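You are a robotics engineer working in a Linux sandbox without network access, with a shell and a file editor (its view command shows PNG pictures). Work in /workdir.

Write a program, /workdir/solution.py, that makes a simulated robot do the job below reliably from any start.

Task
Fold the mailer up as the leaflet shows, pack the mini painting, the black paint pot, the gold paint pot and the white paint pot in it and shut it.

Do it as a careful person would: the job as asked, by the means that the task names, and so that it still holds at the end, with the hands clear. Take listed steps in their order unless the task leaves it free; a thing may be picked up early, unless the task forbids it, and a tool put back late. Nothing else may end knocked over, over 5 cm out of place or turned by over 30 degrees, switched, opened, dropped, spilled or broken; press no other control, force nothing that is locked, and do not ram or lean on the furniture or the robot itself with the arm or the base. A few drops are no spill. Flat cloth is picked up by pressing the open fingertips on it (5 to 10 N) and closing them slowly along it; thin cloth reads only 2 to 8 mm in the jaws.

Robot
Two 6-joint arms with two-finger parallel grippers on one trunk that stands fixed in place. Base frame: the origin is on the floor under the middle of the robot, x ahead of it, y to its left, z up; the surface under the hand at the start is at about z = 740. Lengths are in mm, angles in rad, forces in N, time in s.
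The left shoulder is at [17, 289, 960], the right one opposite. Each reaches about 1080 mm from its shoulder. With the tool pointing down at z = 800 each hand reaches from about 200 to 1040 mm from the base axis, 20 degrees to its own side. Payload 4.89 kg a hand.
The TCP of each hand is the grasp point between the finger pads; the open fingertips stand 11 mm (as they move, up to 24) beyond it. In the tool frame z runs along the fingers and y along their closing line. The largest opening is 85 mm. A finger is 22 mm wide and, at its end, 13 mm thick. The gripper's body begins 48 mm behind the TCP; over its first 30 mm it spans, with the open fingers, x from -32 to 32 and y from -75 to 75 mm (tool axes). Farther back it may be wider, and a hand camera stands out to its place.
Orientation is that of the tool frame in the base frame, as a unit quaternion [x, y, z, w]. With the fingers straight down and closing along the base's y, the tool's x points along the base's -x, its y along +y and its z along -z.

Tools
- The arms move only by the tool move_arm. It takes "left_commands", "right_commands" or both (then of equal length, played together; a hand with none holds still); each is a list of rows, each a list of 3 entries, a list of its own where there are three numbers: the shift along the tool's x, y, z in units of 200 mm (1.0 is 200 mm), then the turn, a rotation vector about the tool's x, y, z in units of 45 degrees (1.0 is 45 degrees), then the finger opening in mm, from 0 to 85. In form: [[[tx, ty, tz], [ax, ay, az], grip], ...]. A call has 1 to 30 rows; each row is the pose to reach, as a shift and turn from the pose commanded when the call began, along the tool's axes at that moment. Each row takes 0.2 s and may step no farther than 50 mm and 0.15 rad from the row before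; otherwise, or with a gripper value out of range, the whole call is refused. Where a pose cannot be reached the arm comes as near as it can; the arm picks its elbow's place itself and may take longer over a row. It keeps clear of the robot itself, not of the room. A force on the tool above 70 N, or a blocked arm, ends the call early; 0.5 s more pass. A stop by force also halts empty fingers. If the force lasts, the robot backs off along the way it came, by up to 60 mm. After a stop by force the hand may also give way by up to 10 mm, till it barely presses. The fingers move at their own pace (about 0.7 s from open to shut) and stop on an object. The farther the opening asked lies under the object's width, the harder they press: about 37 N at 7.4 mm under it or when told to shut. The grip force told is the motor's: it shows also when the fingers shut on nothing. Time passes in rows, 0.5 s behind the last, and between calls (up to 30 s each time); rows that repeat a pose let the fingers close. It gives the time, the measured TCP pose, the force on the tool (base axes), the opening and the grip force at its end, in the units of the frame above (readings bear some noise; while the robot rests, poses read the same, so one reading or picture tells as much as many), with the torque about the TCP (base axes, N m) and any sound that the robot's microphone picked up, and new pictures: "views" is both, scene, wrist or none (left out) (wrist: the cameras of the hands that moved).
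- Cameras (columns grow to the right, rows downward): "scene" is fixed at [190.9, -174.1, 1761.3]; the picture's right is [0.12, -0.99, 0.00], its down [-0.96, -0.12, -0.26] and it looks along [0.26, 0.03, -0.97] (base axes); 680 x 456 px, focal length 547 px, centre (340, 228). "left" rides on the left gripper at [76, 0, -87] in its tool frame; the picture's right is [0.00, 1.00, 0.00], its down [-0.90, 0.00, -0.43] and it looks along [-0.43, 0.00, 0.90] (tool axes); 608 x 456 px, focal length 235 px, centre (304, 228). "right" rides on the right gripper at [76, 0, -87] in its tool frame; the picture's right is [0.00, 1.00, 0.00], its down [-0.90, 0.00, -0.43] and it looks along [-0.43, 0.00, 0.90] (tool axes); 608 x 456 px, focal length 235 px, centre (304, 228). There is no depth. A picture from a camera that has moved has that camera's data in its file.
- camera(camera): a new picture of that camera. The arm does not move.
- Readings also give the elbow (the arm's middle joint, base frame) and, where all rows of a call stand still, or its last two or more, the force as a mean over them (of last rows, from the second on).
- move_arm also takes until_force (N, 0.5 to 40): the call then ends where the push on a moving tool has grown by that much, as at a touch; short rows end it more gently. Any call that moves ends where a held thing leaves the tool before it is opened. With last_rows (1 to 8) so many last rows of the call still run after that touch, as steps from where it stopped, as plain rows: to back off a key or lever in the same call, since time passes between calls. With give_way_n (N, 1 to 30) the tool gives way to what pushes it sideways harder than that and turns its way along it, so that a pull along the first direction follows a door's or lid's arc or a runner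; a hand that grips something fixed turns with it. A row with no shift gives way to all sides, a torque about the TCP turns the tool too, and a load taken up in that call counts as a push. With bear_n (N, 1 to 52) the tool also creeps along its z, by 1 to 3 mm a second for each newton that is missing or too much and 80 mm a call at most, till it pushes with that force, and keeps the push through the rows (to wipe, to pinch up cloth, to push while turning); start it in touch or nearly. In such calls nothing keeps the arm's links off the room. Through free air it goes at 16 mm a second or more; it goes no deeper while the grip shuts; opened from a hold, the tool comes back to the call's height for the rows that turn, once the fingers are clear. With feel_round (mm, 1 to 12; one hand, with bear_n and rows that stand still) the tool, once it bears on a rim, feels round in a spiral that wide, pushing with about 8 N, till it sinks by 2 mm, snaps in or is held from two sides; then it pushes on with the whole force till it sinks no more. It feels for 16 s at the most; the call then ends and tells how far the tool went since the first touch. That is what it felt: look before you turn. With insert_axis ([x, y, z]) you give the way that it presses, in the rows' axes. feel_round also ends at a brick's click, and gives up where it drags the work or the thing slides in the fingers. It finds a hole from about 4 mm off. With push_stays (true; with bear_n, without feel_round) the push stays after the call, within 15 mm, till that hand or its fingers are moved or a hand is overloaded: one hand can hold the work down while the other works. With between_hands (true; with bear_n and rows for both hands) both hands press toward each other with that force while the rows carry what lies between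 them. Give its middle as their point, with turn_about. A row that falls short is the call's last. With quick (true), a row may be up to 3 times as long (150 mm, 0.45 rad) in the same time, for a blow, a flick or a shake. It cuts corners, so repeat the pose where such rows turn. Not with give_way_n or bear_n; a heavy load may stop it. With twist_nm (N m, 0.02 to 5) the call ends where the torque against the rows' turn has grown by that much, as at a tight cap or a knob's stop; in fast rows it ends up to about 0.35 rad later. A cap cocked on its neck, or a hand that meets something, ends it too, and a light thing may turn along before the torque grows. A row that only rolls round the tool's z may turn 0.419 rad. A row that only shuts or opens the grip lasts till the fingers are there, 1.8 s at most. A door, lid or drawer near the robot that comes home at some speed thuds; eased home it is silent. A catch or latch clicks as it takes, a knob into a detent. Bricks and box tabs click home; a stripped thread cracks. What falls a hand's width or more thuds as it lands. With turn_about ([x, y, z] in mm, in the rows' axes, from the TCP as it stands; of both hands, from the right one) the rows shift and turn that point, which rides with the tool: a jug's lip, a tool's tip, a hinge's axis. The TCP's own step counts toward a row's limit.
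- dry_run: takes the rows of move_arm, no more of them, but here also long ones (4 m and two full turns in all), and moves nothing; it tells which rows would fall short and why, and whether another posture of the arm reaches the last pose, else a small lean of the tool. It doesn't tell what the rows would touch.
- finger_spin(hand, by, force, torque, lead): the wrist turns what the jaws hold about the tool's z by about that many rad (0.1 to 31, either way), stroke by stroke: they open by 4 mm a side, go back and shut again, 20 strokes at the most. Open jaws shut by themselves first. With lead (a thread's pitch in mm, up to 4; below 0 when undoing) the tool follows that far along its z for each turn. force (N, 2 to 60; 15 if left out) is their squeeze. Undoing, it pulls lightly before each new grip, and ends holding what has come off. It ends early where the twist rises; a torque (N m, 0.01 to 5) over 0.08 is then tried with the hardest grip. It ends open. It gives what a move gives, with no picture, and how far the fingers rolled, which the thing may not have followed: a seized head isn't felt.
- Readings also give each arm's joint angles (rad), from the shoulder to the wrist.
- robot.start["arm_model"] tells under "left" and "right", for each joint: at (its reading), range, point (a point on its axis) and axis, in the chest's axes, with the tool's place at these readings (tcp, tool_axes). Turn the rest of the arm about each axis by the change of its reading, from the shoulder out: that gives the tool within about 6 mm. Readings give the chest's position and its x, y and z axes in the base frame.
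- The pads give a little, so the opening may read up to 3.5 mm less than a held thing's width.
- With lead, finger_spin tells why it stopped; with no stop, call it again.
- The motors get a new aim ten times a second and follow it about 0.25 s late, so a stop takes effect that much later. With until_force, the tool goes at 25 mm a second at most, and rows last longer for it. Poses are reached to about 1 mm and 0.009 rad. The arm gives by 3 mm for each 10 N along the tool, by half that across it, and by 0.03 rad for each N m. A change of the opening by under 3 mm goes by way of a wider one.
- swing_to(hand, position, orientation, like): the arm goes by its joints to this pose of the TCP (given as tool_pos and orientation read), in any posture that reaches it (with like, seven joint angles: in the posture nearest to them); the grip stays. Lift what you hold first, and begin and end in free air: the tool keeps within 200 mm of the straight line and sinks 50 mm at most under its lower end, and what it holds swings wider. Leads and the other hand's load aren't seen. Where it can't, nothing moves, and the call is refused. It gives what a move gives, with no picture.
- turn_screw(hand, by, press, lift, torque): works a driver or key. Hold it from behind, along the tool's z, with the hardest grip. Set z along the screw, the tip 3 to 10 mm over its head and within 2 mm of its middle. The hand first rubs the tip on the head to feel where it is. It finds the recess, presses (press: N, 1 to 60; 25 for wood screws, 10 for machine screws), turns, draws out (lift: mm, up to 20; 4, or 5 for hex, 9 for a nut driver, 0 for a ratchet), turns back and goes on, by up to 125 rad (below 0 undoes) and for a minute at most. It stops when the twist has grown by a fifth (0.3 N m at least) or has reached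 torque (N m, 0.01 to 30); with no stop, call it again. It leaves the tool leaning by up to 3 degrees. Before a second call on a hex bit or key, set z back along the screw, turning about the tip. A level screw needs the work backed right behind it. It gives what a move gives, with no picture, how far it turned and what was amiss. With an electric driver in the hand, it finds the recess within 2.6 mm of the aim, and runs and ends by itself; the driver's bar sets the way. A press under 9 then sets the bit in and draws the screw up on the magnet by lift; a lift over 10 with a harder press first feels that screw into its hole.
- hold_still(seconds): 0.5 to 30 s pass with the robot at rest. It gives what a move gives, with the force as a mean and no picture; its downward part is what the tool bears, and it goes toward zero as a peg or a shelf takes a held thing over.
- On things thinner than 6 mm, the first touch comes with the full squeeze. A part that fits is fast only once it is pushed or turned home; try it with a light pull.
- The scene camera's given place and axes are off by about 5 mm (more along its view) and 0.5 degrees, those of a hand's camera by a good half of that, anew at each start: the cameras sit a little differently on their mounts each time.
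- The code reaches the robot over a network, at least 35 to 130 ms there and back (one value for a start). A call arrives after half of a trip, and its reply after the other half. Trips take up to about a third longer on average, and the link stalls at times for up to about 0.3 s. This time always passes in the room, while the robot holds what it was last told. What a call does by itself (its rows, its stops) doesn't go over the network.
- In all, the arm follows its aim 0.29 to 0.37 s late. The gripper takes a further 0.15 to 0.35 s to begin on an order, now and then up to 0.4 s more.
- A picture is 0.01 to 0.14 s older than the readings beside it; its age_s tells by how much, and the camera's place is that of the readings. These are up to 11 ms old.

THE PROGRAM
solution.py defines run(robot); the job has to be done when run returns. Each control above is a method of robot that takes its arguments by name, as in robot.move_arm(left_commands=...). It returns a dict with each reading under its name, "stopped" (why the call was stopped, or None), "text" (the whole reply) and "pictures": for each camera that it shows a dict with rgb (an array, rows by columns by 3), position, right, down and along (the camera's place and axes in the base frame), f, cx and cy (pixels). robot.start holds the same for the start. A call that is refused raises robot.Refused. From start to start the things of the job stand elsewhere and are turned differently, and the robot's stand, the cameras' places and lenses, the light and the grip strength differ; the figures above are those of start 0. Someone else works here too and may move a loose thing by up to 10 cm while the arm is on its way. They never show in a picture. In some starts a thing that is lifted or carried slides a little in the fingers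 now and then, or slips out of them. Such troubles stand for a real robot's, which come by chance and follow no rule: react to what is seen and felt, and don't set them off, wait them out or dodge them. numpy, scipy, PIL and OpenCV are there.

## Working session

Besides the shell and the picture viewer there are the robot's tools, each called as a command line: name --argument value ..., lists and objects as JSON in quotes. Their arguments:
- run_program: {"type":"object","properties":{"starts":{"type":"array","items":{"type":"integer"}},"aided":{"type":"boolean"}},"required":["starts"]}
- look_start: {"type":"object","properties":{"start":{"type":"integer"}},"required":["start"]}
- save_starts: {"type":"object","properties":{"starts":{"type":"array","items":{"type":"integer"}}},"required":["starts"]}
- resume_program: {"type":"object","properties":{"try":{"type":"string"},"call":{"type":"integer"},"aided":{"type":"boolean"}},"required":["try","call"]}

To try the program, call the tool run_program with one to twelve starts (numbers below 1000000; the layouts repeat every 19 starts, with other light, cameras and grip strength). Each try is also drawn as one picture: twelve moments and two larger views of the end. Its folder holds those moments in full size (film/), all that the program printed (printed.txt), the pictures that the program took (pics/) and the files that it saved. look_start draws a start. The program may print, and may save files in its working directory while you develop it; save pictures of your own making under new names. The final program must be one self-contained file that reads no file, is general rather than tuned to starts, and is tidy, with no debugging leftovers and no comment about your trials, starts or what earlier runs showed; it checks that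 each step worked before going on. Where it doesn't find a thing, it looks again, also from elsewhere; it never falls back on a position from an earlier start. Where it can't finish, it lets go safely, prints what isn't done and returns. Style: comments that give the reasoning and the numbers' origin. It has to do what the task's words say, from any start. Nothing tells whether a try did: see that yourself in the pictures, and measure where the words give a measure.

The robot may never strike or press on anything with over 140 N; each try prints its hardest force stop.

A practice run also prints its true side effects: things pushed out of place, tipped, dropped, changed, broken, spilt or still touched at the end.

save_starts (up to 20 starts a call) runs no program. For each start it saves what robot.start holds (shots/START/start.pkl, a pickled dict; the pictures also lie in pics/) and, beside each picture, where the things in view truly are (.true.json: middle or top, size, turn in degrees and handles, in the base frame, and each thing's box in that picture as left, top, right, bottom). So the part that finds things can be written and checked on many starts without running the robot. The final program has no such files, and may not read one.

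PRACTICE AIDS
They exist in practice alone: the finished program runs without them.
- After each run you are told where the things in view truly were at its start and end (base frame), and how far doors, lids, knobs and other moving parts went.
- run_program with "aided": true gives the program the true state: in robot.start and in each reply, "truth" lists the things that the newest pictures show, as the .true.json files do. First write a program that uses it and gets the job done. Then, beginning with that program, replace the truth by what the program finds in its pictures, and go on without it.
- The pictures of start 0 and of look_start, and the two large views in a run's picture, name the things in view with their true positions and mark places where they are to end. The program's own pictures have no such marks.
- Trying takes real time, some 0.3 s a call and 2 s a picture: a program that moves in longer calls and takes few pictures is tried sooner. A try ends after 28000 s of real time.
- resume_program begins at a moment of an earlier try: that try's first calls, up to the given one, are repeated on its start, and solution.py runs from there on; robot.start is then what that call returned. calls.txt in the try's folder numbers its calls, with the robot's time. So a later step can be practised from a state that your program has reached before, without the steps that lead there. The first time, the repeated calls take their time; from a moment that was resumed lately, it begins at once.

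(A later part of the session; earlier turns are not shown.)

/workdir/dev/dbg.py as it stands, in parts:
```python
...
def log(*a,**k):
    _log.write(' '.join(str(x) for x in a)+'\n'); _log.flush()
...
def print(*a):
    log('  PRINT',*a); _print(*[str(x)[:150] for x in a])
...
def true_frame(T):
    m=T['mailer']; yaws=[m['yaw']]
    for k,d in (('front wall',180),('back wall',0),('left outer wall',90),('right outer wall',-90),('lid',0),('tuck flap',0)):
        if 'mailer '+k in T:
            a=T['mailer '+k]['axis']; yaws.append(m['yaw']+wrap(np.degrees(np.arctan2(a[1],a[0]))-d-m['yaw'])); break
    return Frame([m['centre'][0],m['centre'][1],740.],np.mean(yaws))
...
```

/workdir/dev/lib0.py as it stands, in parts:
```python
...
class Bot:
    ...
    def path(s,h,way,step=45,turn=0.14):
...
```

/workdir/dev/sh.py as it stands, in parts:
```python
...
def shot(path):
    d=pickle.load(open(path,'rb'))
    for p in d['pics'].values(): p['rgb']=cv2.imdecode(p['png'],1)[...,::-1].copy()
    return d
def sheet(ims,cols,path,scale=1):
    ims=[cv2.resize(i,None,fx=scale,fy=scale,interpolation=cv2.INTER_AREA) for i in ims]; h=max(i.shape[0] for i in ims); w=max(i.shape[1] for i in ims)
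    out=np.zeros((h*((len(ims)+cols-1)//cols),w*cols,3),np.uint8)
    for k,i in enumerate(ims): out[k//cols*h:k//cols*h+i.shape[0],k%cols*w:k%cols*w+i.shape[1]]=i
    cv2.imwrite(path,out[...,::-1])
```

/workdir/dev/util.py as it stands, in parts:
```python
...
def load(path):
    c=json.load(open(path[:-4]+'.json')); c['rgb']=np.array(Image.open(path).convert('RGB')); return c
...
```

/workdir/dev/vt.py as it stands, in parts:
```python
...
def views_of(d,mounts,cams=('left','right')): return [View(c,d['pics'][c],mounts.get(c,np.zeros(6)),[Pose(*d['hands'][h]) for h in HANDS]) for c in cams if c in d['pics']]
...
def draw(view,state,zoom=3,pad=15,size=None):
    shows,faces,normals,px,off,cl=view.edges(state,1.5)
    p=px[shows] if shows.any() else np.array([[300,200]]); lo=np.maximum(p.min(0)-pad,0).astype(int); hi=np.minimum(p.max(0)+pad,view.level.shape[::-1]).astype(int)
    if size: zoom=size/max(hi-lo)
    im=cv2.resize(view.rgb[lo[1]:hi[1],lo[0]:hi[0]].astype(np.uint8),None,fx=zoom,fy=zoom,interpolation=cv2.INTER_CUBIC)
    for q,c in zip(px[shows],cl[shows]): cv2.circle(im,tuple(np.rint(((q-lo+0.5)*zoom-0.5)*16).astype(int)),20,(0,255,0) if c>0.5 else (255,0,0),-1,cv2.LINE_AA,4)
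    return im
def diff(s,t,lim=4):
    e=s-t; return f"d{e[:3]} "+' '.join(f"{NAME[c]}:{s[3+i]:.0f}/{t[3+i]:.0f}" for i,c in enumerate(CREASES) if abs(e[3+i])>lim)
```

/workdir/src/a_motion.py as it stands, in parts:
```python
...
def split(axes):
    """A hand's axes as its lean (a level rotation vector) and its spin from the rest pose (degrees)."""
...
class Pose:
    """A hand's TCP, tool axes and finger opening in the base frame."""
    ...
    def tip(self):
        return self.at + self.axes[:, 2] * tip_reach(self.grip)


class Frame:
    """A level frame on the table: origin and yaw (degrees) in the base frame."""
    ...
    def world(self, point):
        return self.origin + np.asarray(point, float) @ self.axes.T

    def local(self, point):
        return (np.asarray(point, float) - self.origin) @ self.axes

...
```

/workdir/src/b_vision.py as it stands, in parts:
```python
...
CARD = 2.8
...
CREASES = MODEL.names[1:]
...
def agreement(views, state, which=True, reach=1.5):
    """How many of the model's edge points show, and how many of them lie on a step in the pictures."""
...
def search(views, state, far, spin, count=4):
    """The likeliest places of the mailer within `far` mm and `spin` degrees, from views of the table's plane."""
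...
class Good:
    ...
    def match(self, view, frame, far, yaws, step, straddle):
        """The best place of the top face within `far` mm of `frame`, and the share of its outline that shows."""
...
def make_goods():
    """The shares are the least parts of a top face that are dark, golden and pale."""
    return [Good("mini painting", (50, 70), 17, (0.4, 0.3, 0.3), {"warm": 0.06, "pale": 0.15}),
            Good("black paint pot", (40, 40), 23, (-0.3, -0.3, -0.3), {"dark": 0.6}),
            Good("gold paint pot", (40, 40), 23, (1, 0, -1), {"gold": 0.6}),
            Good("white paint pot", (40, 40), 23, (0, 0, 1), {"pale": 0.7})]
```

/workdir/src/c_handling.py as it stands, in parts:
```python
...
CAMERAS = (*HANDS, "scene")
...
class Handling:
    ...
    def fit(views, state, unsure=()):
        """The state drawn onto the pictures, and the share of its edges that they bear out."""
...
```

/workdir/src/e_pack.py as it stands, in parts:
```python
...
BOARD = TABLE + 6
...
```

```bash
cd /workdir && cat dev/sh.py; for s in 90 92 86 79; do echo == $s; grep -E "SPOT|PRINT" runs/046_start$s/log.txt | cut -c1-170; done
```

```text
import pickle,glob,cv2,numpy as np,sys
def shot(path):
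    d=pickle.load(open(path,'rb'))
    for p in d['pics'].values(): p['rgb']=cv2.imdecode(p['png'],1)[...,::-1].copy()
    return d
def sheet(ims,cols,path,scale=1):
    ims=[cv2.resize(i,None,fx=scale,fy=scale,interpolation=cv2.INTER_AREA) for i in ims]; h=max(i.shape[0] for i in ims); w=max(i.shape[1] for i in ims)
    out=np.zeros((h*((len(ims)+cols-1)//cols),w*cols,3),np.uint8)
    for k,i in enumerate(ims): out[k//cols*h:k//cols*h+i.shape[0],k%cols*w:k%cols*w+i.shape[1]]=i
    cv2.imwrite(path,out[...,::-1])
== 90
  SPOT 24 mini overlook none 
  SPOT 24 blac overlook [ 482.3 -116.5    6. ] err[-10.5   3.    0. ] 
  SPOT 24 gold overlook [455.  -41.1   6. ] err[-8.  3.  0.] 
  SPOT 24 whit overlook none 
  SPOT 24 mini overlook [552.9 -16.2   6. ] 25 err[-0.5  0.   0. ] 0 
  SPOT 24 blac overlook [ 486.2 -105.     6. ] err[ 1. -1.  0.] 
  SPOT 24 gold overlook [459.9 -33.1   6. ] err[-0. -2.  0.] 
  SPOT 24 whit overlook [430.1  39.8   6. ] err[-0.  -0.5  0. ] 
  SPOT 25 mini overlook none 
  SPOT 25 whit overlook [428.7  29.3   6. ] err[-10.5   1.    0. ] 
  SPOT 25 mini overlook [552.4 -16.7   6. ] 25 err[-1.   0.5  0. ] 0 
  SPOT 26 mini close_up [553.4 -16.2   6. ] 25 err[-0.5 -0.5  0. ] 0 
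  SPOT 27 mini pick [553.4 -15.7   6. ] 26 err[-0.  -0.5  0. ] 1 
  SPOT 29 mini look_in [ -6.9 -19.5   2.8] 89 err[-0.4 -1.6 -0.2] 0 
  SPOT 30 mini look_in none 
  SPOT 31 mini look_in none 
  PRINT Setback: the mini painting is not in the mailer
  SPOT 33 mini look_in none 
  SPOT 34 mini look_in none 
  SPOT 35 mini look_in none 
  SPOT 36 mini look_in none 
  SPOT 37 mini overlook none 
  SPOT 37 mini overlook none 
  SPOT 38 mini overlook none 
  SPOT 38 mini overlook none 
  SPOT 39 mini overlook none 
  SPOT 39 mini overlook none 
  SPOT 40 mini overlook none 
  SPOT 40 mini overlook none 
  PRINT Setback: the mini painting is not to be seen
  SPOT 42 mini close_up none 
  SPOT 43 mini close_up none 
  SPOT 44 mini look_in none 
  SPOT 45 mini look_in none 
  SPOT 46 mini overlook none 
  SPOT 46 mini overlook none 
  SPOT 47 mini overlook none 
  SPOT 47 mini overlook none 
  SPOT 48 mini overlook none 
  SPOT 48 mini overlook none 
  SPOT 49 mini overlook none 
  SPOT 49 mini overlook none 
  PRINT Setback: the mini painting is not to be seen
  PRINT Not done: the mini painting is not packed.
== 92
  SPOT 24 mini overlook [509.9 103.4   6. ] 12 err[-3.4 13.5  0. ] 3 
  SPOT 24 blac overlook [575.9 157.1   6. ] err[-16.9  37.5   0. ] WRONG 
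  SPOT 24 gold overlook none 
  SPOT 24 whit overlook [616.   18.3   6. ] err[-0.4 10.   0. ] 
  SPOT 24 mini overlook [524.4 105.7   6. ] 8 err[-1.4 -1.   0. ] -1 
  SPOT 24 blac overlook none 
  SPOT 24 gold overlook [619.6  91.4   6. ] err[-5.4  0.   0. ] 
  SPOT 24 whit overlook [627.5  16.5   6. ] err[-2.4 -1.5  0. ] 
  SPOT 25 blac overlook [575.9 157.1   6. ] err[-16.9  37.5   0. ] WRONG 
  SPOT 25 gold overlook none 
  SPOT 25 blac overlook [614.2 170.8   6. ] err[-3.9 -1.   0. ] 
  SPOT 25 gold overlook [621.1  92.9   6. ] err[-3.9 -1.5  0. ] 
  SPOT 26 blac overlook [576.4 157.1   6. ] err[-16.9  37.    0. ] WRONG 
  SPOT 26 blac overlook [613.7 171.3   6. ] err[-3.4 -0.5  0. ] 
  SPOT 27 mini close_up [524.9 105.7   6. ] 8 err[-1.4 -1.5  0. ] -1 
  SPOT 28 mini pick [523.4 105.7   6. ] 8 err[-1.4  0.   0. ] -1 
  SPOT 30 mini look_in none 
  SPOT 31 mini look_in none 
  PRINT Setback: the mini painting is not in the mailer
  SPOT 33 mini look_in none 
  SPOT 34 mini look_in none 
  SPOT 35 mini look_in none 
  SPOT 36 mini look_in none 
  SPOT 37 mini overlook none 
  SPOT 37 mini overlook none 
  SPOT 38 mini overlook none 
  SPOT 38 mini overlook none 
  SPOT 39 mini overlook none 
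  SPOT 39 mini overlook [ -7.7 -21.1   2.8] -89 err[-1.4  0.  -0.2] 1 
  SPOT 40 mini overlook none 
  SPOT 40 mini overlook none 
  PRINT Setback: the mini painting is not to be seen
  SPOT 42 mini close_up none 
  SPOT 43 mini close_up none 
  SPOT 44 mini look_in none 
  SPOT 45 mini look_in none 
  SPOT 46 mini overlook none 
  SPOT 46 mini overlook none 
  SPOT 47 mini overlook none 
  SPOT 47 mini overlook none 
  SPOT 48 mini overlook none 
  SPOT 48 mini overlook [ -8.1 -21.1   2.8] 90 err[-1.4  0.5 -0.2] 0 
  SPOT 49 mini overlook none 
  SPOT 49 mini overlook none 
  PRINT Setback: the mini painting is not to be seen
  PRINT Not done: the mini painting is not packed.
== 86
  SPOT 24 mini overlook none 
  SPOT 24 blac overlook none 
  SPOT 24 gold overlook none 
  SPOT 24 whit overlook none 
  SPOT 24 mini overlook [486.3  90.6   6. ] -2 err[-1.9 -0.5  0. ] 0 
  SPOT 24 blac overlook [586.1 139.4   6. ] err[-3.4  0.5  0. ] 
  SPOT 24 gold overlook [577.9  61.9   6. ] err[-3.9  1.   0. ] 
  SPOT 24 whit overlook [571.2 -13.7   6. ] err[-1.4  0.   0. ] 
  SPOT 25 mini overlook [483.3  91.    6. ] -2 err[-1.4  2.5  0. ] 0 
  SPOT 25 blac overlook none 
  SPOT 25 gold overlook [575.4  62.9   6. ] err[-2.9  3.5  0. ] 
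  SPOT 25 whit overlook [569.2 -13.7   6. ] err[-1.4  2.   0. ] 
  SPOT 25 blac overlook [586.6 140.4   6. ] err[-2.4  0.   0. ] 
  SPOT 26 mini close_up [486.3  92.1   6. ] -1 err[-0.4 -0.5  0. ] 1 
  SPOT 27 mini pick [486.3  92.1   6. ] -1 err[-0.4 -0.5  0. ] 1 
  SPOT 29 mini look_in [ -6.9 -19.5   2.8] 88 err[-1.3 -1.2 -0.2] -1 
  SPOT 30 mini look_in none 
  SPOT 31 mini look_in none 
  PRINT Setback: the mini painting is not in the mailer
  SPOT 33 mini look_in [-31.  -19.6   2.8] 88 err[-1.5 -1.  -0.2] -2 
  SPOT 34 mini look_in [-31.  -19.6   2.8] 88 err[-1.2 -1.  -0.2] -2 
  SPOT 35 blac close_up [586.2 140.1   6. ] err[-1.9 -0.5  0. ] 
  SPOT 36 blac pick none 
  SPOT 37 blac close_up [586.2 140.1   6. ] err[-1.9 -0.5  0. ] 
  SPOT 38 blac pick none 
  SPOT 39 blac close_up [585.7 140.1   6. ] err[-1.9  0.   0. ] 
  SPOT 40 blac pick none 
  PRINT Setback: the black paint pot does not stay in its place
  SPOT 42 blac close_up [586.8 139.7   6. ] err[-2.  -0.5  0. ] 
  SPOT 43 blac pick [587.3 140.2   6. ] err[-1.5 -1.   0. ] 
  SPOT 45 blac look_in [-19.6  29.    2.8] err[-0.8 -1.2 -0.2] 
  SPOT 46 blac look_in [-39.1  27.9   2.8] err[-1.7 -0.9 -0.2] 
  SPOT 47 gold close_up [578.5  63.    6. ] err[-1.9 -0.5  0. ] 
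  SPOT 48 gold pick [578.5  61.5   6. ] err[-3.4 -0.5  0. ] 
  SPOT 50 gold look_in [20.4 27.5  2.8] err[-2.3 -0.4 -0.2] 
  SPOT 51 whit close_up [570.6 -13.7   6. ] err[-0.9 -0.5  0. ] 
  SPOT 52 whit pick [571.1 -13.7   6. ] err[-0.9 -1.   0. ] 
  SPOT 54 whit look_in [ 40.6 -20.9   2.8] err[-0.9 -1.4 -0.2] 
  PRINT The mailer is folded, packed and shut.
== 79
  SPOT 24 mini overlook none 
  SPOT 24 blac overlook [415.8  24.9   0. ] err[118.8 128.   -6. ] WRONG 
  SPOT 24 gold overlook [491.4 -25.9   6. ] err[1.8 9.5 0. ] 
  SPOT 24 whit overlook none 
  SPOT 24 mini overlook [588.8   7.3   6. ] 37 err[-2.2  1.   0. ] 0 
  SPOT 24 blac overlook [542.5 -93.8   6. ] err[-0.2  1.5  0. ] 
  SPOT 24 gold overlook [499.9 -29.4   6. ] err[-1.7  1.   0. ] 
  SPOT 24 whit overlook [456.3  35.5   6. ] err[-1.7  1.5  0. ] 
  SPOT 25 mini overlook none 
  SPOT 25 blac overlook [535.5 -93.3   6. ] err[0.3 8.5 0. ] 
  SPOT 25 whit overlook [449.7  36.5   6. ] err[-0.7  8.   0. ] 
  SPOT 25 mini overlook [588.3   7.3   6. ] 37 err[-2.2  1.5  0. ] 0 
  SPOT 26 mini close_up [588.3   7.3   6. ] 37 err[-2.2  1.5  0. ] 0 
  SPOT 27 mini pick [587.3   7.8   6. ] 37 err[-1.7  2.5  0. ] 0 
  SPOT 29 mini look_in [ -9.  -16.5   2.8] 88 err[-1.4  1.  -0.2] -2 
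  SPOT 30 mini look_in [-32.5 -16.    2.8] 88 err[-1.8  1.6 -0.2] -2 
  SPOT 31 blac close_up [543.7 -95.9   6. ] err[-1.2  1.5  0. ] 
  SPOT 32 blac pick [543.7 -97.9   6. ] err[-3.2  1.5  0. ] 
  PRINT Setback: the black paint pot is not in the fingers
  SPOT 34 blac close_up [579.9 -56.5   6. ] err[-2.6  2.   0. ] 
  SPOT 35 blac pick [581.9 -56.    6. ] err[-2.1  0.   0. ] 
  SPOT 37 blac look_in [-21.1  26.5   2.8] err[-2.3  1.  -0.2] 
  SPOT 38 blac look_in [-40.5  26.9   2.8] err[-2.6  0.5 -0.2] 
  SPOT 39 gold close_up [502.1 -31.5   6. ] err[-2.7  0.   0. ] 
  SPOT 40 gold pick [501.1 -32.5   6. ] err[-3.7  1.   0. ] 
  SPOT 42 gold look_in [17.5 27.   2.8] err[-3.3  1.9 -0.2] 
  SPOT 43 whit close_up [457.8  35.8   6. ] err[-1.2  1.5  0. ] 
  SPOT 44 whit pick [457.8  35.8   6. ] err[-1.2  1.5  0. ] 
  SPOT 46 whit look_in [ 39.1 -21.9   2.8] err[-0.8  1.2 -0.2] 
  PRINT The mailer is folded, packed and shut.
```

```bash
cd /workdir && cat > tmp/v1.py <<'E'
import sys; sys.path.insert(0,'dev')
from vt import *
ims=[]
for s,n in ((90,29),(90,30),(90,31),(92,30),(92,31),(86,30),(86,36),(79,30),(86,54)):
    d=shot(f'runs/046_start{s}/shot{n:03d}.pkl'); ims.append(d['pics']['right']['rgb'][40:400,84:524])
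sheet(ims,3,'tmp/a.png')
E
python3 tmp/v1.py
```

```text
(no output)
```

View /workdir/tmp/a.png

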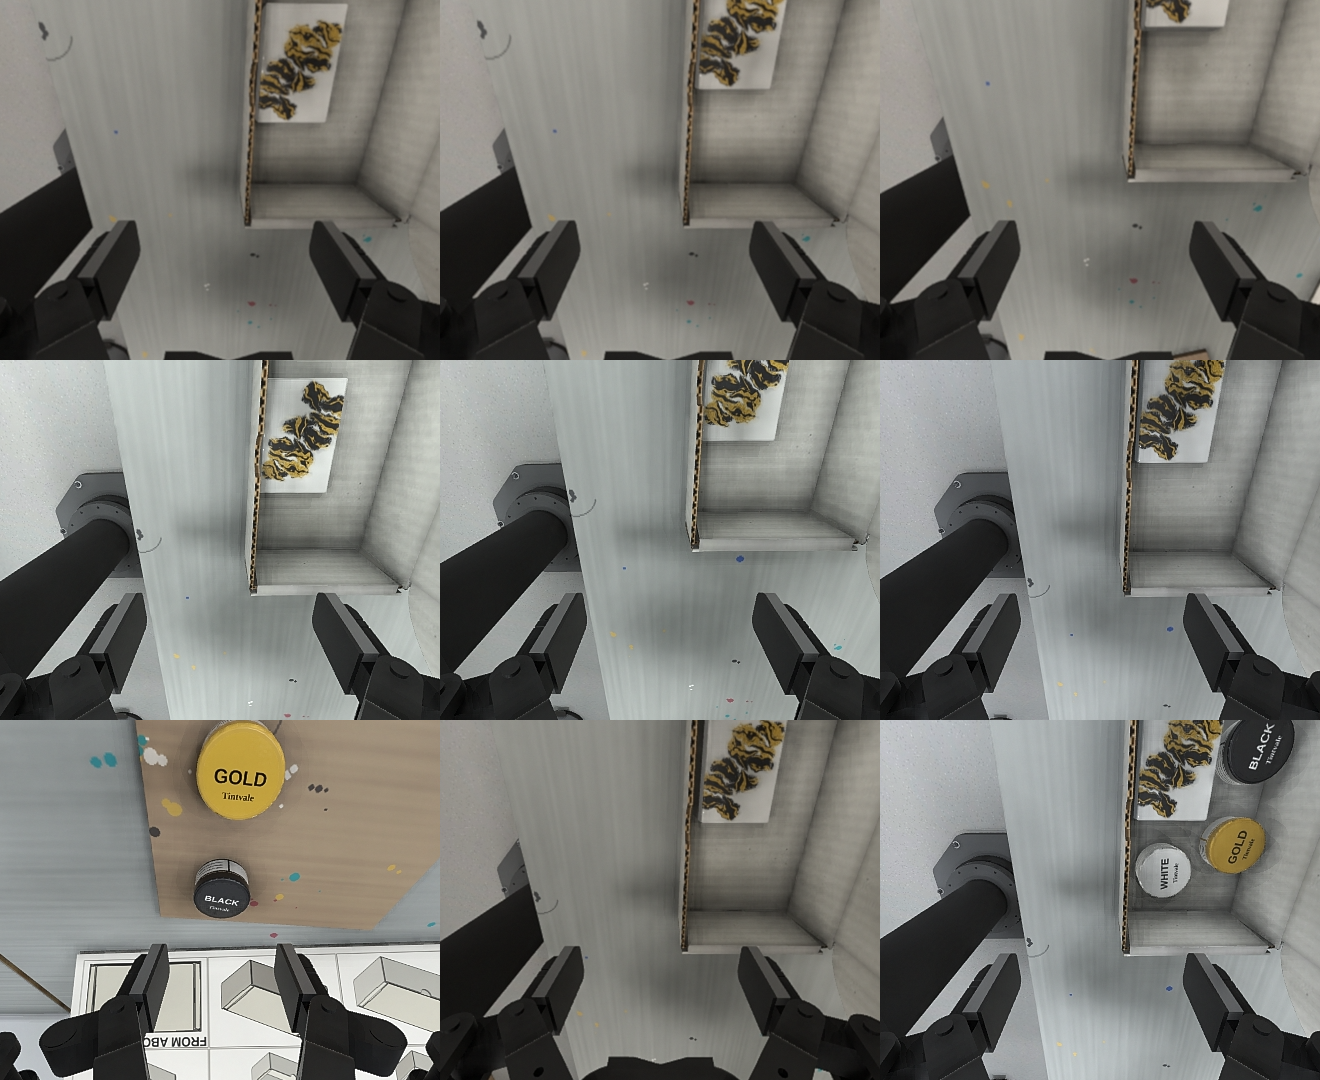

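```bash
cd /workdir && cat > tmp/g1.py <<'E'
import sys; sys.path.insert(0,'dev')
from vt import *
from collections import defaultdict
goods=make_goods(); R=defaultdict(list)
for run in sorted(glob.glob('runs/046_*')):
    for f in sorted(glob.glob(run+'/shot*.pkl')):
        d=pickle.load(open(f,'rb')); tag=d['tag'].split('<')[0]
        if tag not in ('look_in','close_up','pick'): continue
        d=shot(f); v=views_of(d,d['mounts'],['right'])[0]; X=Frame(*d['box'])
        for g in goods:
            t=d['truth'].get(g.name); yaws=[0] if g.round else range(0,180,6)
            if tag=='look_in':
                near=Frame(X.world([0,0,CARD]),0); far=66
                there=t is not None and np.all(np.abs(X.local(t['centre'])[:2])<(80,48))
            else:
                h=Pose(*d['hands']['right']); near=Frame([*h.tip[:2],BOARD],0); far=130 if tag=='close_up' else 30
                there=t is not None and np.all(np.abs(np.array(t['centre'][:2])-near.origin[:2])<far-3) and abs(t['foot_top_z'][0]-BOARD)<2
            m,fr=g.match(v,near,far,yaws,2.0,2.0)
            ok=there and np.linalg.norm(fr.origin[:2]-t['centre'][:2])<6
            R[tag,g.name[:4],'right' if ok else 'missed' if there else 'absent'].append((round(float(m),2),f[14:16]+':'+f[-7:-4]))
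for k in sorted(R):
    v=sorted(R[k],reverse=k[2]!='right'); print(k,len(v),'med',v[len(v)//2][0],v[:6])
E
time python3 tmp/g1.py
```

```text
('close_up', 'blac', 'absent') 26 med 0.45 [(1.0, '88:026'), (0.64, '90:042'), (0.55, '92:043'), (0.53, '86:051'), (0.49, '94:040'), (0.48, '93:040')]
('close_up', 'blac', 'right') 26 med 1.0 [(0.81, '92:027'), (0.87, '86:026'), (0.89, '90:026'), (0.94, '79:026'), (0.96, '78:026'), (0.98, '81:026')]
('close_up', 'gold', 'absent') 12 med 0.0 [(0.0, '94:040'), (0.0, '93:040'), (0.0, '92:043'), (0.0, '92:042'), (0.0, '89:040'), (0.0, '88:042')]
('close_up', 'gold', 'missed') 1 med 0.0 [(0.0, '90:043')]
('close_up', 'gold', 'right') 39 med 0.99 [(0.98, '81:026'), (0.98, '81:031'), (0.98, '88:026'), (0.98, '89:026'), (0.98, '94:031'), (0.99, '78:031')]
('close_up', 'mini', 'absent') 40 med 0.45 [(0.58, '83:040'), (0.53, '83:036'), (0.52, '93:036'), (0.5, '93:040'), (0.5, '90:043'), (0.5, '81:036')]
('close_up', 'mini', 'right') 12 med 0.96 [(0.92, '89:026'), (0.92, '92:027'), (0.93, '86:026'), (0.93, '88:026'), (0.94, '93:026'), (0.95, '85:025')]
('close_up', 'whit', 'absent') 22 med 0.57 [(1.0, '88:026'), (1.0, '86:042'), (1.0, '79:026'), (0.9, '86:035'), (0.78, '85:030'), (0.72, '81:026')]
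('close_up', 'whit', 'missed') 1 med 0.3 [(0.3, '81:031')]
('close_up', 'whit', 'right') 29 med 1.0 [(0.84, '89:026'), (0.85, '78:026'), (0.98, '90:026'), (0.99, '92:027'), (1.0, '78:036'), (1.0, '78:038')]
('look_in', 'blac', 'absent') 40 med 0.65 [(0.72, '89:030'), (0.72, '86:029'), (0.71, '79:030'), (0.7, '90:029'), (0.69, '89:029'), (0.69, '86:034')]
('look_in', 'blac', 'right') 40 med 0.97 [(0.91, '86:054'), (0.93, '78:034'), (0.93, '88:037'), (0.94, '79:037'), (0.94, '79:042'), (0.94, '83:039')]
('look_in', 'gold', 'absent') 60 med 0.0 [(0.0, '94:035'), (0.0, '94:034'), (0.0, '94:030'), (0.0, '94:029'), (0.0, '93:035'), (0.0, '93:034')]
('look_in', 'gold', 'right') 20 med 1.0 [(0.99, '86:050'), (1.0, '78:041'), (1.0, '78:045'), (1.0, '79:042'), (1.0, '79:046'), (1.0, '81:039')]
('look_in', 'mini', 'missed') 11 med 0.67 [(0.7, '89:043'), (0.68, '94:043'), (0.68, '92:045'), (0.67, '92:036'), (0.67, '92:034'), (0.67, '92:031')]
('look_in', 'mini', 'right') 69 med 0.91 [(0.67, '90:030'), (0.67, '90:035'), (0.67, '90:044'), (0.68, '90:033'), (0.73, '92:044'), (0.76, '81:043')]
('look_in', 'whit', 'absent') 70 med 0.56 [(0.66, '81:039'), (0.65, '79:037'), (0.64, '94:039'), (0.64, '92:030'), (0.64, '88:041'), (0.64, '88:036')]
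('look_in', 'whit', 'right') 10 med 0.99 [(0.96, '83:043'), (0.96, '86:054'), (0.97, '81:043'), (0.98, '78:045'), (0.99, '88:045'), (0.99, '89:043')]
('pick', 'blac', 'absent') 34 med 0.47 [(0.66, '79:027'), (0.65, '93:037'), (0.64, '86:027'), (0.64, '83:037'), (0.63, '79:040'), (0.62, '88:039')]
('pick', 'blac', 'right') 14 med 0.94 [(0.7, '86:038'), (0.73, '86:040'), (0.8, '86:036'), (0.87, '86:043'), (0.89, '79:032'), (0.91, '79:035')]
('pick', 'gold', 'absent') 38 med 0.0 [(0.49, '79:027'), (0.0, '94:041'), (0.0, '94:032'), (0.0, '94:027'), (0.0, '93:041'), (0.0, '93:032')]
('pick', 'gold', 'right') 10 med 0.94 [(0.91, '79:040'), (0.92, '94:037'), (0.93, '78:039'), (0.93, '88:039'), (0.94, '83:037'), (0.94, '86:048')]
('pick', 'mini', 'absent') 36 med 0.38 [(0.51, '89:041'), (0.5, '93:041'), (0.5, '88:043'), (0.47, '86:052'), (0.47, '83:041'), (0.46, '79:044')]
('pick', 'mini', 'right') 12 med 0.93 [(0.87, '83:027'), (0.87, '88:027'), (0.89, '89:027'), (0.9, '92:028'), (0.93, '78:027'), (0.93, '81:027')]
('pick', 'whit', 'absent') 38 med 0.25 [(0.68, '81:027'), (0.67, '92:028'), (0.67, '89:027'), (0.65, '94:027'), (0.65, '85:026'), (0.64, '88:027')]
('pick', 'whit', 'right') 10 med 1.0 [(0.98, '83:041'), (1.0, '78:043'), (1.0, '79:044'), (1.0, '81:041'), (1.0, '85:040'), (1.0, '86:052')]
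real	0m42.460s
user	0m41.431s
sys	0m0.658s
```

```bash
cd /workdir && grep -hE "WRONG|OFF|REFUSED|PRINT" runs/046_*/log.txt | grep -v SPOT | cut -c1-160 | sort | uniq -c | sort -rn | head -20; for s in 78 79 81 83 85 86 88 89 90 92 93 94; do echo "$s $(grep EDGE runs/046_start$s/log.txt | cut -c1-80) $(grep -c SOUND runs/046_start$s/log.txt)"; done; grep -h STOP runs/046_*/log.txt | sed -E 's/STOP [0-9]+//; s/[0-9.]+/N/g' | sort | uniq -c; cat runs/046_start83/log.txt | tail -95 | cut -c1-175
```

```text
     10   PRINT The mailer is folded, packed and shut.
      4   PRINT Setback: the mini painting is not to be seen
      3   PRINT Setback: the mini painting is not in the mailer
      2   PRINT Not done: the mini painting is not packed.
      1   SEE 4 calibrate:812<_cal True [0.84, 0.73, 0.68, 0.84, 0.82]  err[-4.6  5.2] -0.0 WRONG 
      1   SEE 4 calibrate:812<_cal True [0.57, 0.54, 0.45, 0.39, 0.99]  err[1.5 5.6] 0.1 WRONG 
      1   PRINT Setback: the black paint pot is not in the fingers
      1   PRINT Setback: the black paint pot does not stay in its place
78   EDGE 357.4912834167091 [0.69, 0.58, 0.49, 0.7] 2
79   EDGE 304.28626479901504 [0.98, 0.66, 0.94, 0.98] 1
81   EDGE 453.6781601617689 [0.9, 0.63, 0.89, 0.92] 2
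83   EDGE 304.1780534710218 [0.57, 0.54, 0.45, 0.39] 1
85   EDGE 356.22481091068664 [0.83, 0.6, 0.83, 0.83] 2
86   EDGE 348.63680364813973 [0.98, 0.7, 0.93, 0.97] 1
88   EDGE 303.6866316865729 [0.65, 0.65, 0.46, 0.66] 2
89   EDGE 354.3864023197118 [0.64, 0.5, 0.64, 0.59] 2
90   EDGE 298.95710411544883 [0.84, 0.57, 0.91, 0.9] 2
92   EDGE 348.0917840284775 [0.84, 0.73, 0.68, 0.84] 2
93   EDGE 306.69182528336046 [0.75, 0.57, 0.69, 0.67] 1
94   EDGE 299.3670961862669 [0.6, 0.51, 0.36, 0.5] 2
     19     stopped in row N (left hand): the held thing left the tool; the commanded pose is now the measured o
     18     stopped in row N (right hand): the held thing left the tool; the commanded pose is now the measured 
585s #281 pack:1261  | r[199 -59 129] g84.5
587s #282 pack:1246  | l[-221  -36  221] g84.9
590s #283 close_up:1139  | r[453 -25 175] g84.5
  SPOT 40 whit close_up [453.3  -4.9   6. ] err[-0.8  2.   0. ] 
592s #285 pick:1185  | r[453  -5  78] g58.1
  SPOT 41 whit pick [453.8  -4.9   6. ] err[-0.8  1.5  0. ] 
594s #287 pick:1191  | r[452  -5  45] g58.1
595s #288 pick:1192  | r[453  -5  23] g58.1
597s #289 pick:1194 whit@[451  -4  18]-20t0 | r[454  -5  20] g39.8
601s #290 put_in:1203 whit@[188 -10  55]-18t14 | r[190 -10  56] g39.8
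  SEE 42 put_in:1204<pack True [0.8]  err[-0.6  1.9] -0.1 rt:98/82 
603s #293 put_in:1206 whit@[ 37 -22  86]-18t14 | r[ 38 -22  88] g39.8
605s #294 put_in:1207 whit@[ 36 -21  46]-18t14 | r[ 38 -21  48] g39.8
607s #295 put_in:1208 whit@[ 37 -21  19]-18t9 | r[ 38 -21  21] g39.8
608s #296 put_in:1212  | r[ 38 -21  21] g39.8
610s #297 put_in:1213 mini@[-37 -17  11]0t0 whit@[ 37 -21  15]-18t0 | r[ 38 -21  22] g44.1
611s #298 put_in:1214  | r[ 38 -21  49] g44.2
612s #299 put_in:1215  | r[ 11 -25  86] g44.2
616s #300 look_in:1149  | r[ 66 -68 101] g85.2
  SEE 43 look_in:1151<pack True [0.86]  err[-0.6  2.4] 0.0 rt:97/82 
  SPOT 43 whit look_in [ 37.1 -20.7   2.8] err[-0.6  1.9 -0.2] 
621s #303 pack:1261  | r[200 -60 130] g85.2
624s #304 look:713  | l[-142  -38  223] g84.9 | r[140 -43 220] g85.2
  SEE 44 look:714<pack_all True [0.97]  err[-0.6  1.1] 0.1 rt:97/82 
629s #307 arrive:728  | l[-188  -98  108] g25.4 | r[190  35 112] g46.1
  SEE 45 glance<fold_wing True [0.88]  err[-0.6  1.1] 0.1 rt:97/82 
630s #310 arrive:730  | l[-189  -97   93] g25.4 | r[190  34 112] g46.1
633s #311 fold_wing:1301  | l[  0 -52  71] g25.4
634s #312 fold_wing:1302  | l[  9 -51  32] g25.4
636s #313 fold_wing:1303  | l[  9 -51  32] g2.8
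637s #314 fold_wing:1306  | r[115 116 111] g46.1
641s #315 fold_wing:1307 F=91 B=91 rw=86 mail@[497 346 743]-89t1 | r[ 90  46 111] g45.8 F[ 3  1 -1]
642s #316 fold_wing:1308 T=37 rw=130 gold@[17 28 15]-57t0 | r[ 67  43 111] g46.4
644s #317 fold_wing:1309 Lid=0 rw=159 | r[ 49  47 111] g17.5
652s #319 fold_wing:1311 B=89 Lid=2 gold@[18 28 15]-57t0 | r[188  34 111] g45.7
654s #320 fold_wing:1312 mail@[497 345 741]-89t0 | l[  9 -51  32] g24.1
656s #321 fold_wing:1313 rw=93 | l[-191  -96   92] g26.3
660s #322 look:713  | l[-141  -38  221] g85.0 | r[139 -43 221] g85.0
  SEE 46 look:714<repeat True [0.93] rw~94 err[-0.7  1.8] 0.1 rt:97/82 
666s #325 arrive:728  | l[-189   34  112] g46.3 | r[189 -97 110] g26.2
  SEE 47 glance<fold_wing True [0.91]  err[-0.7  1.8] 0.1 rt:97/82 
667s #328 arrive:730  | l[-189   34  112] g46.3 | r[189 -97  93] g26.2
669s #329 fold_wing:1301  | r[  0 -52  73] g26.2
671s #330 fold_wing:1302  | r[-10 -52  33] g26.2
672s #331 fold_wing:1303  | r[-10 -52  33] g2.9
674s #332 fold_wing:1306  | l[-114  114  112] g46.3
677s #333 fold_wing:1307 B=91 Lid=4 lw=78 mail@[496 344 743]-89t1 mini@[-37 -16  13]-1t1 blac@[-42  29  17]-70t1 gold@[17 28 17]-58t1 | l[-90  45 112] g46.3 F[-2  0 -1]
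679s #334 fold_wing:1308 lw=127 whit@[ 36 -21  15]-19t1 | l[-66  43 112] g46.3 F[-2 -1  0]
681s #335 fold_wing:1309 B=88 Lid=0 lw=155 blac@[-42  28  15]-71t0 gold@[17 28 15]-58t0 | l[-50  48 112] g18.5
689s #337 fold_wing:1311 Lid=2 lw=91 blac@[-42  29  15]-70t0 | l[-190   34  112] g46.5
690s #338 fold_wing:1312 mail@[496 345 741]-89t0 mini@[-37 -16  11]-1t0 | r[-10 -52  33] g23.8
693s #339 fold_wing:1313  | r[191 -96  93] g25.9
697s #340 look:713  | l[-141  -37  222] g85.0 | r[140 -43 222] g85.1
  SEE 48 look:714<repeat True [0.96] lw~90 err[0.1 1.2] 0.1 rt:97/82 lt:93/83 
702s #343 arrive:728  | r[155 -12 130] g50.0
  SEE 49 glance<shut True [0.92]  err[0.1 1.2] 0.1 rt:97/82 lt:93/83 
704s #346 arrive:730  | r[155 -12  79] g50.0
705s #347 shut:1319  | r[ 94 -13  72] g50.0
707s #348 press:738  | r[ 94 -11  56] g50.9 F[ 1 -2 11]
709s #349 press:745  | r[ 93 -11  56] g50.8 F[ 2 -2 23]
712s #350 shut:1321  | l[-11  28 153] g85.0
715s #351 shut:1322 B=91 Lid=51 | l[ -9 -53 125] g85.0 F[-1  0  2]
716s #352 shut:1323  | l[-10 -40 118] g56.5 F[0 0 2]
718s #353 shut:1325  | l[ -9 -38 112] g56.5
719s #354 shut:1325 T=52 | l[-10 -35 106] g56.7 F[0 2 3]
720s #355 shut:1325 T=64 | l[ -9 -33  99] g56.7 F[ 1 -2  2]
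722s #356 shut:1325 T=79 | l[-10 -27  93] g56.7 F[ 2 -2  2]
724s #357 shut:1325 Lid=53 T=92 whit@[ 37 -20  15]-19t0 | l[-10 -20  87] g58.5 F[-1 -3  1]
   STOP 358 stopped in row 3 (left hand): the held thing left the tool; the commanded pose is now the measured o
727s #359 shut:1325 T=103 mail@[499 346 741]-90t0 mini@[-37 -17  11]-1t0 blac@[-42  28  15]-71t0 gold@[18 28 15]-58t0 | l[-10 -12  84] g57.7 F[ 1 -3  4]
729s #360 shut:1325 T=116 | l[-10  -6  82] g58.6 F[ 1 -1  8]
731s #361 shut:1327 Lid=56 T=114 | l[-10  -9  78] g57.9 F[-3 -2  6]
732s #362 shut:1327 Lid=63 T=109 | l[-10 -13  73] g57.5 F[-2 -2  8]
   STOP 363 stopped in row 2 (left hand): the held thing left the tool; the commanded pose is now the measured o
734s #364 shut:1327 Lid=70 T=104 whit@[ 36 -21  15]-20t0 | l[-10 -15  68] g57.2 F[ 0 -1  7]
736s #365 shut:1327 Lid=77 T=100 | l[-10 -18  65] g56.7 F[1 3 4]
737s #366 shut:1327 Lid=83 T=96 | l[-10 -19  62] g56.7 F[0 1 4]
739s #367 shut:1328 F=89 Lid=87 T=93 | l[-10 -32  65] g85.7 F[0 3 5]
740s #368 shut:1329 Lid=91 T=88 | l[-10 -31  63] g85.7 F[-1  2  8]
742s #369 shut:1330  | l[-10 -34  72] g85.1
743s #370 shut:1331  | l[-10 -32 151] g85.1
   STOP 371 stopped in row 2 (right hand): the held thing left the tool; the commanded pose is now the measured 
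745s #372 shut:1332  | r[ 95 -12  98] g50.0
749s #373 look:713  | l[-141  -37  220] g85.1 | r[139 -42 220] g85.1
   PIN left [-0.2 -0.3 -0.6] [-0.3 -0.2  0.3] 
   PIN right [ 1.   0.4 -0.6] [-0.2 -0.2  0.3] 
  SEE 50 look:714<repeat True [0.99] Lid~91 err[-0.   2.3] 0.3 rt:99/82 lt:96/83 
755s #378 arrive:728  | l[  2 -29 102] g0.0
  SEE 51 glance<press_home True [0.99]  err[-0.   2.3] 0.3 rt:99/82 lt:96/83 
757s #381 arrive:730  | l[  1 -29  81] g0.0
760s #382 press_home:1338  | l[  0 -26  54] g0.0 F[-3 -1  7]
765s #384 press_home:1341  | l[  1 -26  64] g0.0
768s #385 look:713  | l[-140  -39  221] g85.4 | r[140 -40 221] g85.1
  SEE 52 look:714<repeat True [1.0] Lid~92 err[0.1 2. ] 0.2 rt:99/82 lt:98/83 
  PRINT The mailer is folded, packed and shut.
```

```bash
cd /workdir && cat > tmp/v2.py <<'E'
import sys; sys.path.insert(0,'dev')
from vt import *
ims=[]
for s in (83,94):
    d=shot(f'runs/046_start{s}/shot001.pkl'); V=views_of(d,{},CAMERAS)
    X=true_frame(d['truth']); t=np.r_[X.origin[:2],X.yaw,np.zeros(len(CREASES))]
    fits=[Handling.fit(V,p) for p in search(V,np.r_[620,180,0,np.zeros(len(CREASES))],300,180)]
    for st,sh in fits: print(s,round(sh,2),diff(st,t),[ (int(a),int(b)) for a,b in (agreement([v],st,reach=2) for v in V)])
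    st=max(fits,key=lambda f:f[1])[0]
    ims+=[draw(v,st,size=430) for v in V]
sheet(ims,3,'tmp/a.png')
E
python3 tmp/v2.py
```

```text
83 0.57 d[4.2 4.8 0.5]  [(378, 378), (212, 126), (362, 42)]
83 0.54 d[-9.5 -6.9 -0.3]  [(362, 38), (186, 89), (370, 366)]
83 0.45 d[ 0.3 -7.9  2.9] ro:-4/0 [(368, 94), (205, 171), (365, 154)]
83 0.39 d[  4.    4.6 180.4]  [(308, 259), (240, 75), (398, 36)]
94 0.6 d[ 0.4  2.4 -0.3]  [(366, 365), (180, 169), (398, 36)]
94 0.51 d[-12.4 -11.4  -0.3]  [(334, 36), (185, 31), (398, 397)]
94 0.36 d[-11.2   4.8  -3.8]  [(344, 114), (175, 79), (398, 137)]
94 0.51 d[ 0.  -3.2  1. ]  [(365, 222), (181, 171), (398, 83)]
```

View /workdir/tmp/a.png

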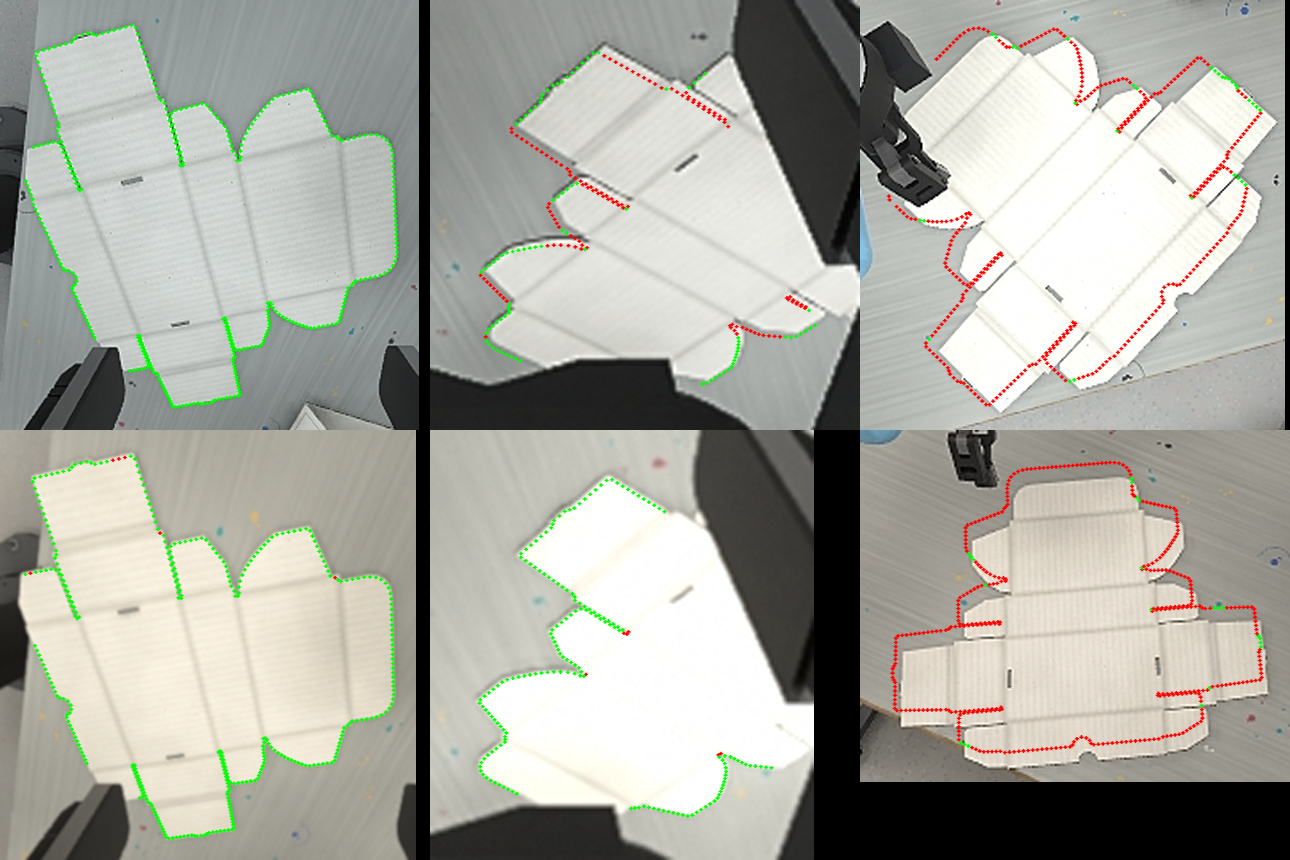

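```bash
cd /workdir && grep -E "SEE .* False" runs/04[0-6]_*/log.txt | cut -c1-200 | head; grep -E "SEE " runs/046_*/log.txt | grep -E "\[[0-9.]+, " | grep -v calibrate | cut -c1-220 | head; echo; sed -n '/SPOT 31 blac/,/SPOT 35/p' runs/046_start79/log.txt | cut -c1-170; cat runs/046_start79/printed.txt | head -20; ls runs | wc -l; du -sh runs; df -h /workdir | tail -1
```

```text
  SPOT 31 blac close_up [543.7 -95.9   6. ] err[-1.2  1.5  0. ] 
501s #235 pick:1185  | r[544 -99  77] g58.5
  SPOT 32 blac pick [543.7 -97.9   6. ] err[-3.2  1.5  0. ] 
502s #237 pick:1191 blac@[581 -55  18]-64t0 | r[544 -98  44] g58.5
504s #238 pick:1192  | r[542 -98  21] g58.5
506s #239 pick:1194  | r[542 -96  16] g0.0
  PRINT Setback: the black paint pot is not in the fingers
507s #240 withdraw:764  | r[ 543 -117   91] g0.0
511s #241 look:713  | l[-142  -39  222] g85.1 | r[140 -42 220] g85.2
  SEE 33 look:714<repeat True [0.92]  err[-1.1  0.9] -0.0 
513s #244 pack:1246  | l[-223  -40  222] g85.1
517s #245 close_up:1139  | r[ 542 -117  177] g85.2
  SPOT 34 blac close_up [579.9 -56.5   6. ] err[-2.6  2.   0. ] 
520s #247 pick:1185  | r[581 -58  73] g58.1
  SPOT 35 blac pick [581.9 -56.    6. ] err[-2.1  0.   0. ] 
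Setback: the black paint pot is not in the fingers
The mailer is folded, packed and shut.
81
2.0G	runs
/dev/vda        252G  3.5G   78G   5% /
```

```bash
cd /workdir && python3 - <<'E'
import glob,re
from collections import defaultdict
S=defaultdict(list)
for f in sorted(glob.glob('runs/046_*/log.txt')):
    for l in open(f):
        m=re.match(r'\s+SEE \d+ (\S+) True \[([0-9.]+)\](.*)',l)
        if m:
            tag=re.sub(r':\d+','',m.group(1)); un=' '.join(re.findall(r'(\w+)~',m.group(3)))
            S[tag+' '+un].append(float(m.group(2)))
            for k,v in re.findall(r'(\w+)~(-?\d+)',m.group(3)): S['  angle '+k].append(float(v))
for k,v in S.items(): print(k,len(v),min(v),max(v))
E
```

```text
glance<raise_front  12 0.95 1.0
look<repeat F 12 0.94 1.0
  angle F 12 80.0 86.0
glance<steady  36 0.89 0.99
look<carry  24 0.81 0.99
glance<raise_flap  12 0.97 1.0
look<repeat T 12 0.95 0.99
  angle T 12 46.0 50.0
glance<raise_back  12 0.95 0.98
look<repeat B 12 0.88 0.96
  angle B 12 86.0 89.0
look<repeat rfe rbe 12 0.8 0.92
  angle rfe 12 96.0 104.0
  angle rbe 12 95.0 100.0
look<steady  24 0.76 0.99
look<repeat lfe lbe 12 0.86 0.96
  angle lfe 12 96.0 104.0
  angle lbe 12 95.0 98.0
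look<repeat lo 12 0.83 0.91
  angle lo 24 39.0 89.0
look<repeat ro 12 0.8 0.91
  angle ro 24 40.0 89.0
glance<seat_tabs  12 0.83 0.92
look<repeat ro lo 12 0.8 0.97
put_in<pack  42 0.75 0.94
look_in<pack  72 0.76 0.89
look<pack_all  10 0.81 0.97
glance<fold_wing  20 0.77 0.91
look<repeat rw 10 0.87 0.93
  angle rw 10 89.0 94.0
look<repeat lw 10 0.87 0.96
  angle lw 10 90.0 94.0
glance<shut  10 0.89 0.93
look<repeat Lid 20 0.96 1.0
  angle Lid 20 90.0 92.0
glance<press_home  10 0.95 0.99
look<repeat  9 0.81 0.97
look_in<hunt  8 0.84 0.89
```

```bash
cd /workdir && python3 - <<'E'
import glob,re
import numpy as np
from collections import defaultdict
for f in sorted(glob.glob('runs/04[2-6]_*/log.txt')):
    out=[];cur=None;seq=[]
    for l in open(f):
        m=re.search(r'SPOT \d+ (\w+) pick',l)
        if m: cur=m.group(1); seq=[]; out.append((cur,seq))
        m=re.match(r'\d+s #\d+ put_in:\d+ .*'+str(cur)+r'@\[([^\]]+)\](-?\d+)t(\d+).*\| r\[([^\]]+)\] g([0-9.]+)',l)
        if m and len(seq)<4:
            a=np.array(m.group(1).split(),int)-np.array(m.group(4).split(),int); seq.append(f"{a[0]},{a[1]},{a[2]}t{m.group(3)}")
    if out: print(f[5:16],' | '.join(c[0]+' '+s[0]+' '+s[-1] for c,s in out if s))
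E
ls runs/046_start79; sed -n 1,5p runs/046_start79/calls.txt | cut -c1-200
```

```text
046_start78 m -2,1,1t11 -3,2,1t0 | b -2,1,0t11 -1,0,0t0 | g -3,0,1t11 -2,0,1t0 | w -2,1,-3t14 -2,-1,-2t9
046_start79 m 0,1,2t11 -2,2,1t0 | b -1,0,1t11 -2,1,2t0 | g -1,1,1t11 -2,1,0t0 | w -2,-1,-3t14 -1,-1,-3t9
046_start81 m 0,-1,2t11 0,1,2t0 | b -1,0,1t11 1,1,1t0 | g -1,0,1t11 1,0,1t0 | w -1,0,-2t14 0,1,-2t9
046_start83 m -2,1,3t11 -3,2,3t0 | b -3,0,1t11 -2,1,0t0 | g -2,-1,1t11 -3,-1,1t0 | w -2,0,-1t14 -1,0,-2t9
046_start85 m 1,0,1t11 0,1,1t0 | b 0,1,2t11 1,1,2t0 | g 0,-1,1t11 1,0,1t0 | w 0,2,-2t14 1,0,-1t9
046_start86 m 1,-2,1t11 1,-1,2t0 | b 0,1,1t11 0,1,1t0 | g 1,2,1t11 1,1,0t1 | w 1,1,-2t14 2,0,-2t9
046_start88 m 1,0,3t11 -1,1,2t0 | b -1,-1,0t11 0,0,1t0 | g 0,2,1t11 0,2,0t0 | w 0,-1,-1t14 0,0,-2t9
046_start89 m 0,1,1t11 -1,0,2t0 | b -1,2,0t11 -2,0,0t0 | g -1,3,1t11 -2,2,0t0 | w -1,2,-4t14 0,1,-4t9
046_start90 m 0,0,1t11 -1,0,1t0
046_start92 m 0,-5,1t11 1,-4,2t0
046_start93 m -1,1,2t11 -1,1,1t0 | b -1,-1,1t11 -1,0,1t0 | g -2,1,1t11 -2,1,1t0 | w -1,-1,-2t14 -1,-1,-2t10
046_start94 m 0,-3,1t11 -1,-2,2t0 | b -1,2,1t11 -1,1,1t0 | g -2,1,-1t11 -1,1,0t0 | w 0,2,-3t14 0,1,-3t9
calls.txt
film
film.png
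log.txt
pics
printed.txt
shot001.pkl
shot002.pkl
shot003.pkl
shot004.pkl
shot005.pkl
shot006.pkl
shot007.pkl
shot008.pkl
shot009.pkl
shot010.pkl
shot011.pkl
shot012.pkl
shot013.pkl
shot014.pkl
shot015.pkl
shot016.pkl
shot017.pkl
shot018.pkl
shot019.pkl
shot020.pkl
shot021.pkl
shot022.pkl
shot023.pkl
shot024.pkl
shot025.pkl
shot026.pkl
shot027.pkl
shot028.pkl
shot029.pkl
shot030.pkl
shot031.pkl
shot032.pkl
shot033.pkl
shot034.pkl
shot035.pkl
shot036.pkl
shot037.pkl
shot038.pkl
shot039.pkl
shot040.pkl
shot041.pkl
shot042.pkl
shot043.pkl
shot044.pkl
shot045.pkl
shot046.pkl
shot047.pkl
shot048.pkl
shot049.pkl
shot050.pkl
shot051.pkl
shot052.pkl
shot053.pkl
shot054.pkl
shot055.pkl
solution.py
1 3.6 s move_arm
2 3.7 s camera
3 3.8 s camera
4 3.9 s camera
5 34.5 s move_arm
```

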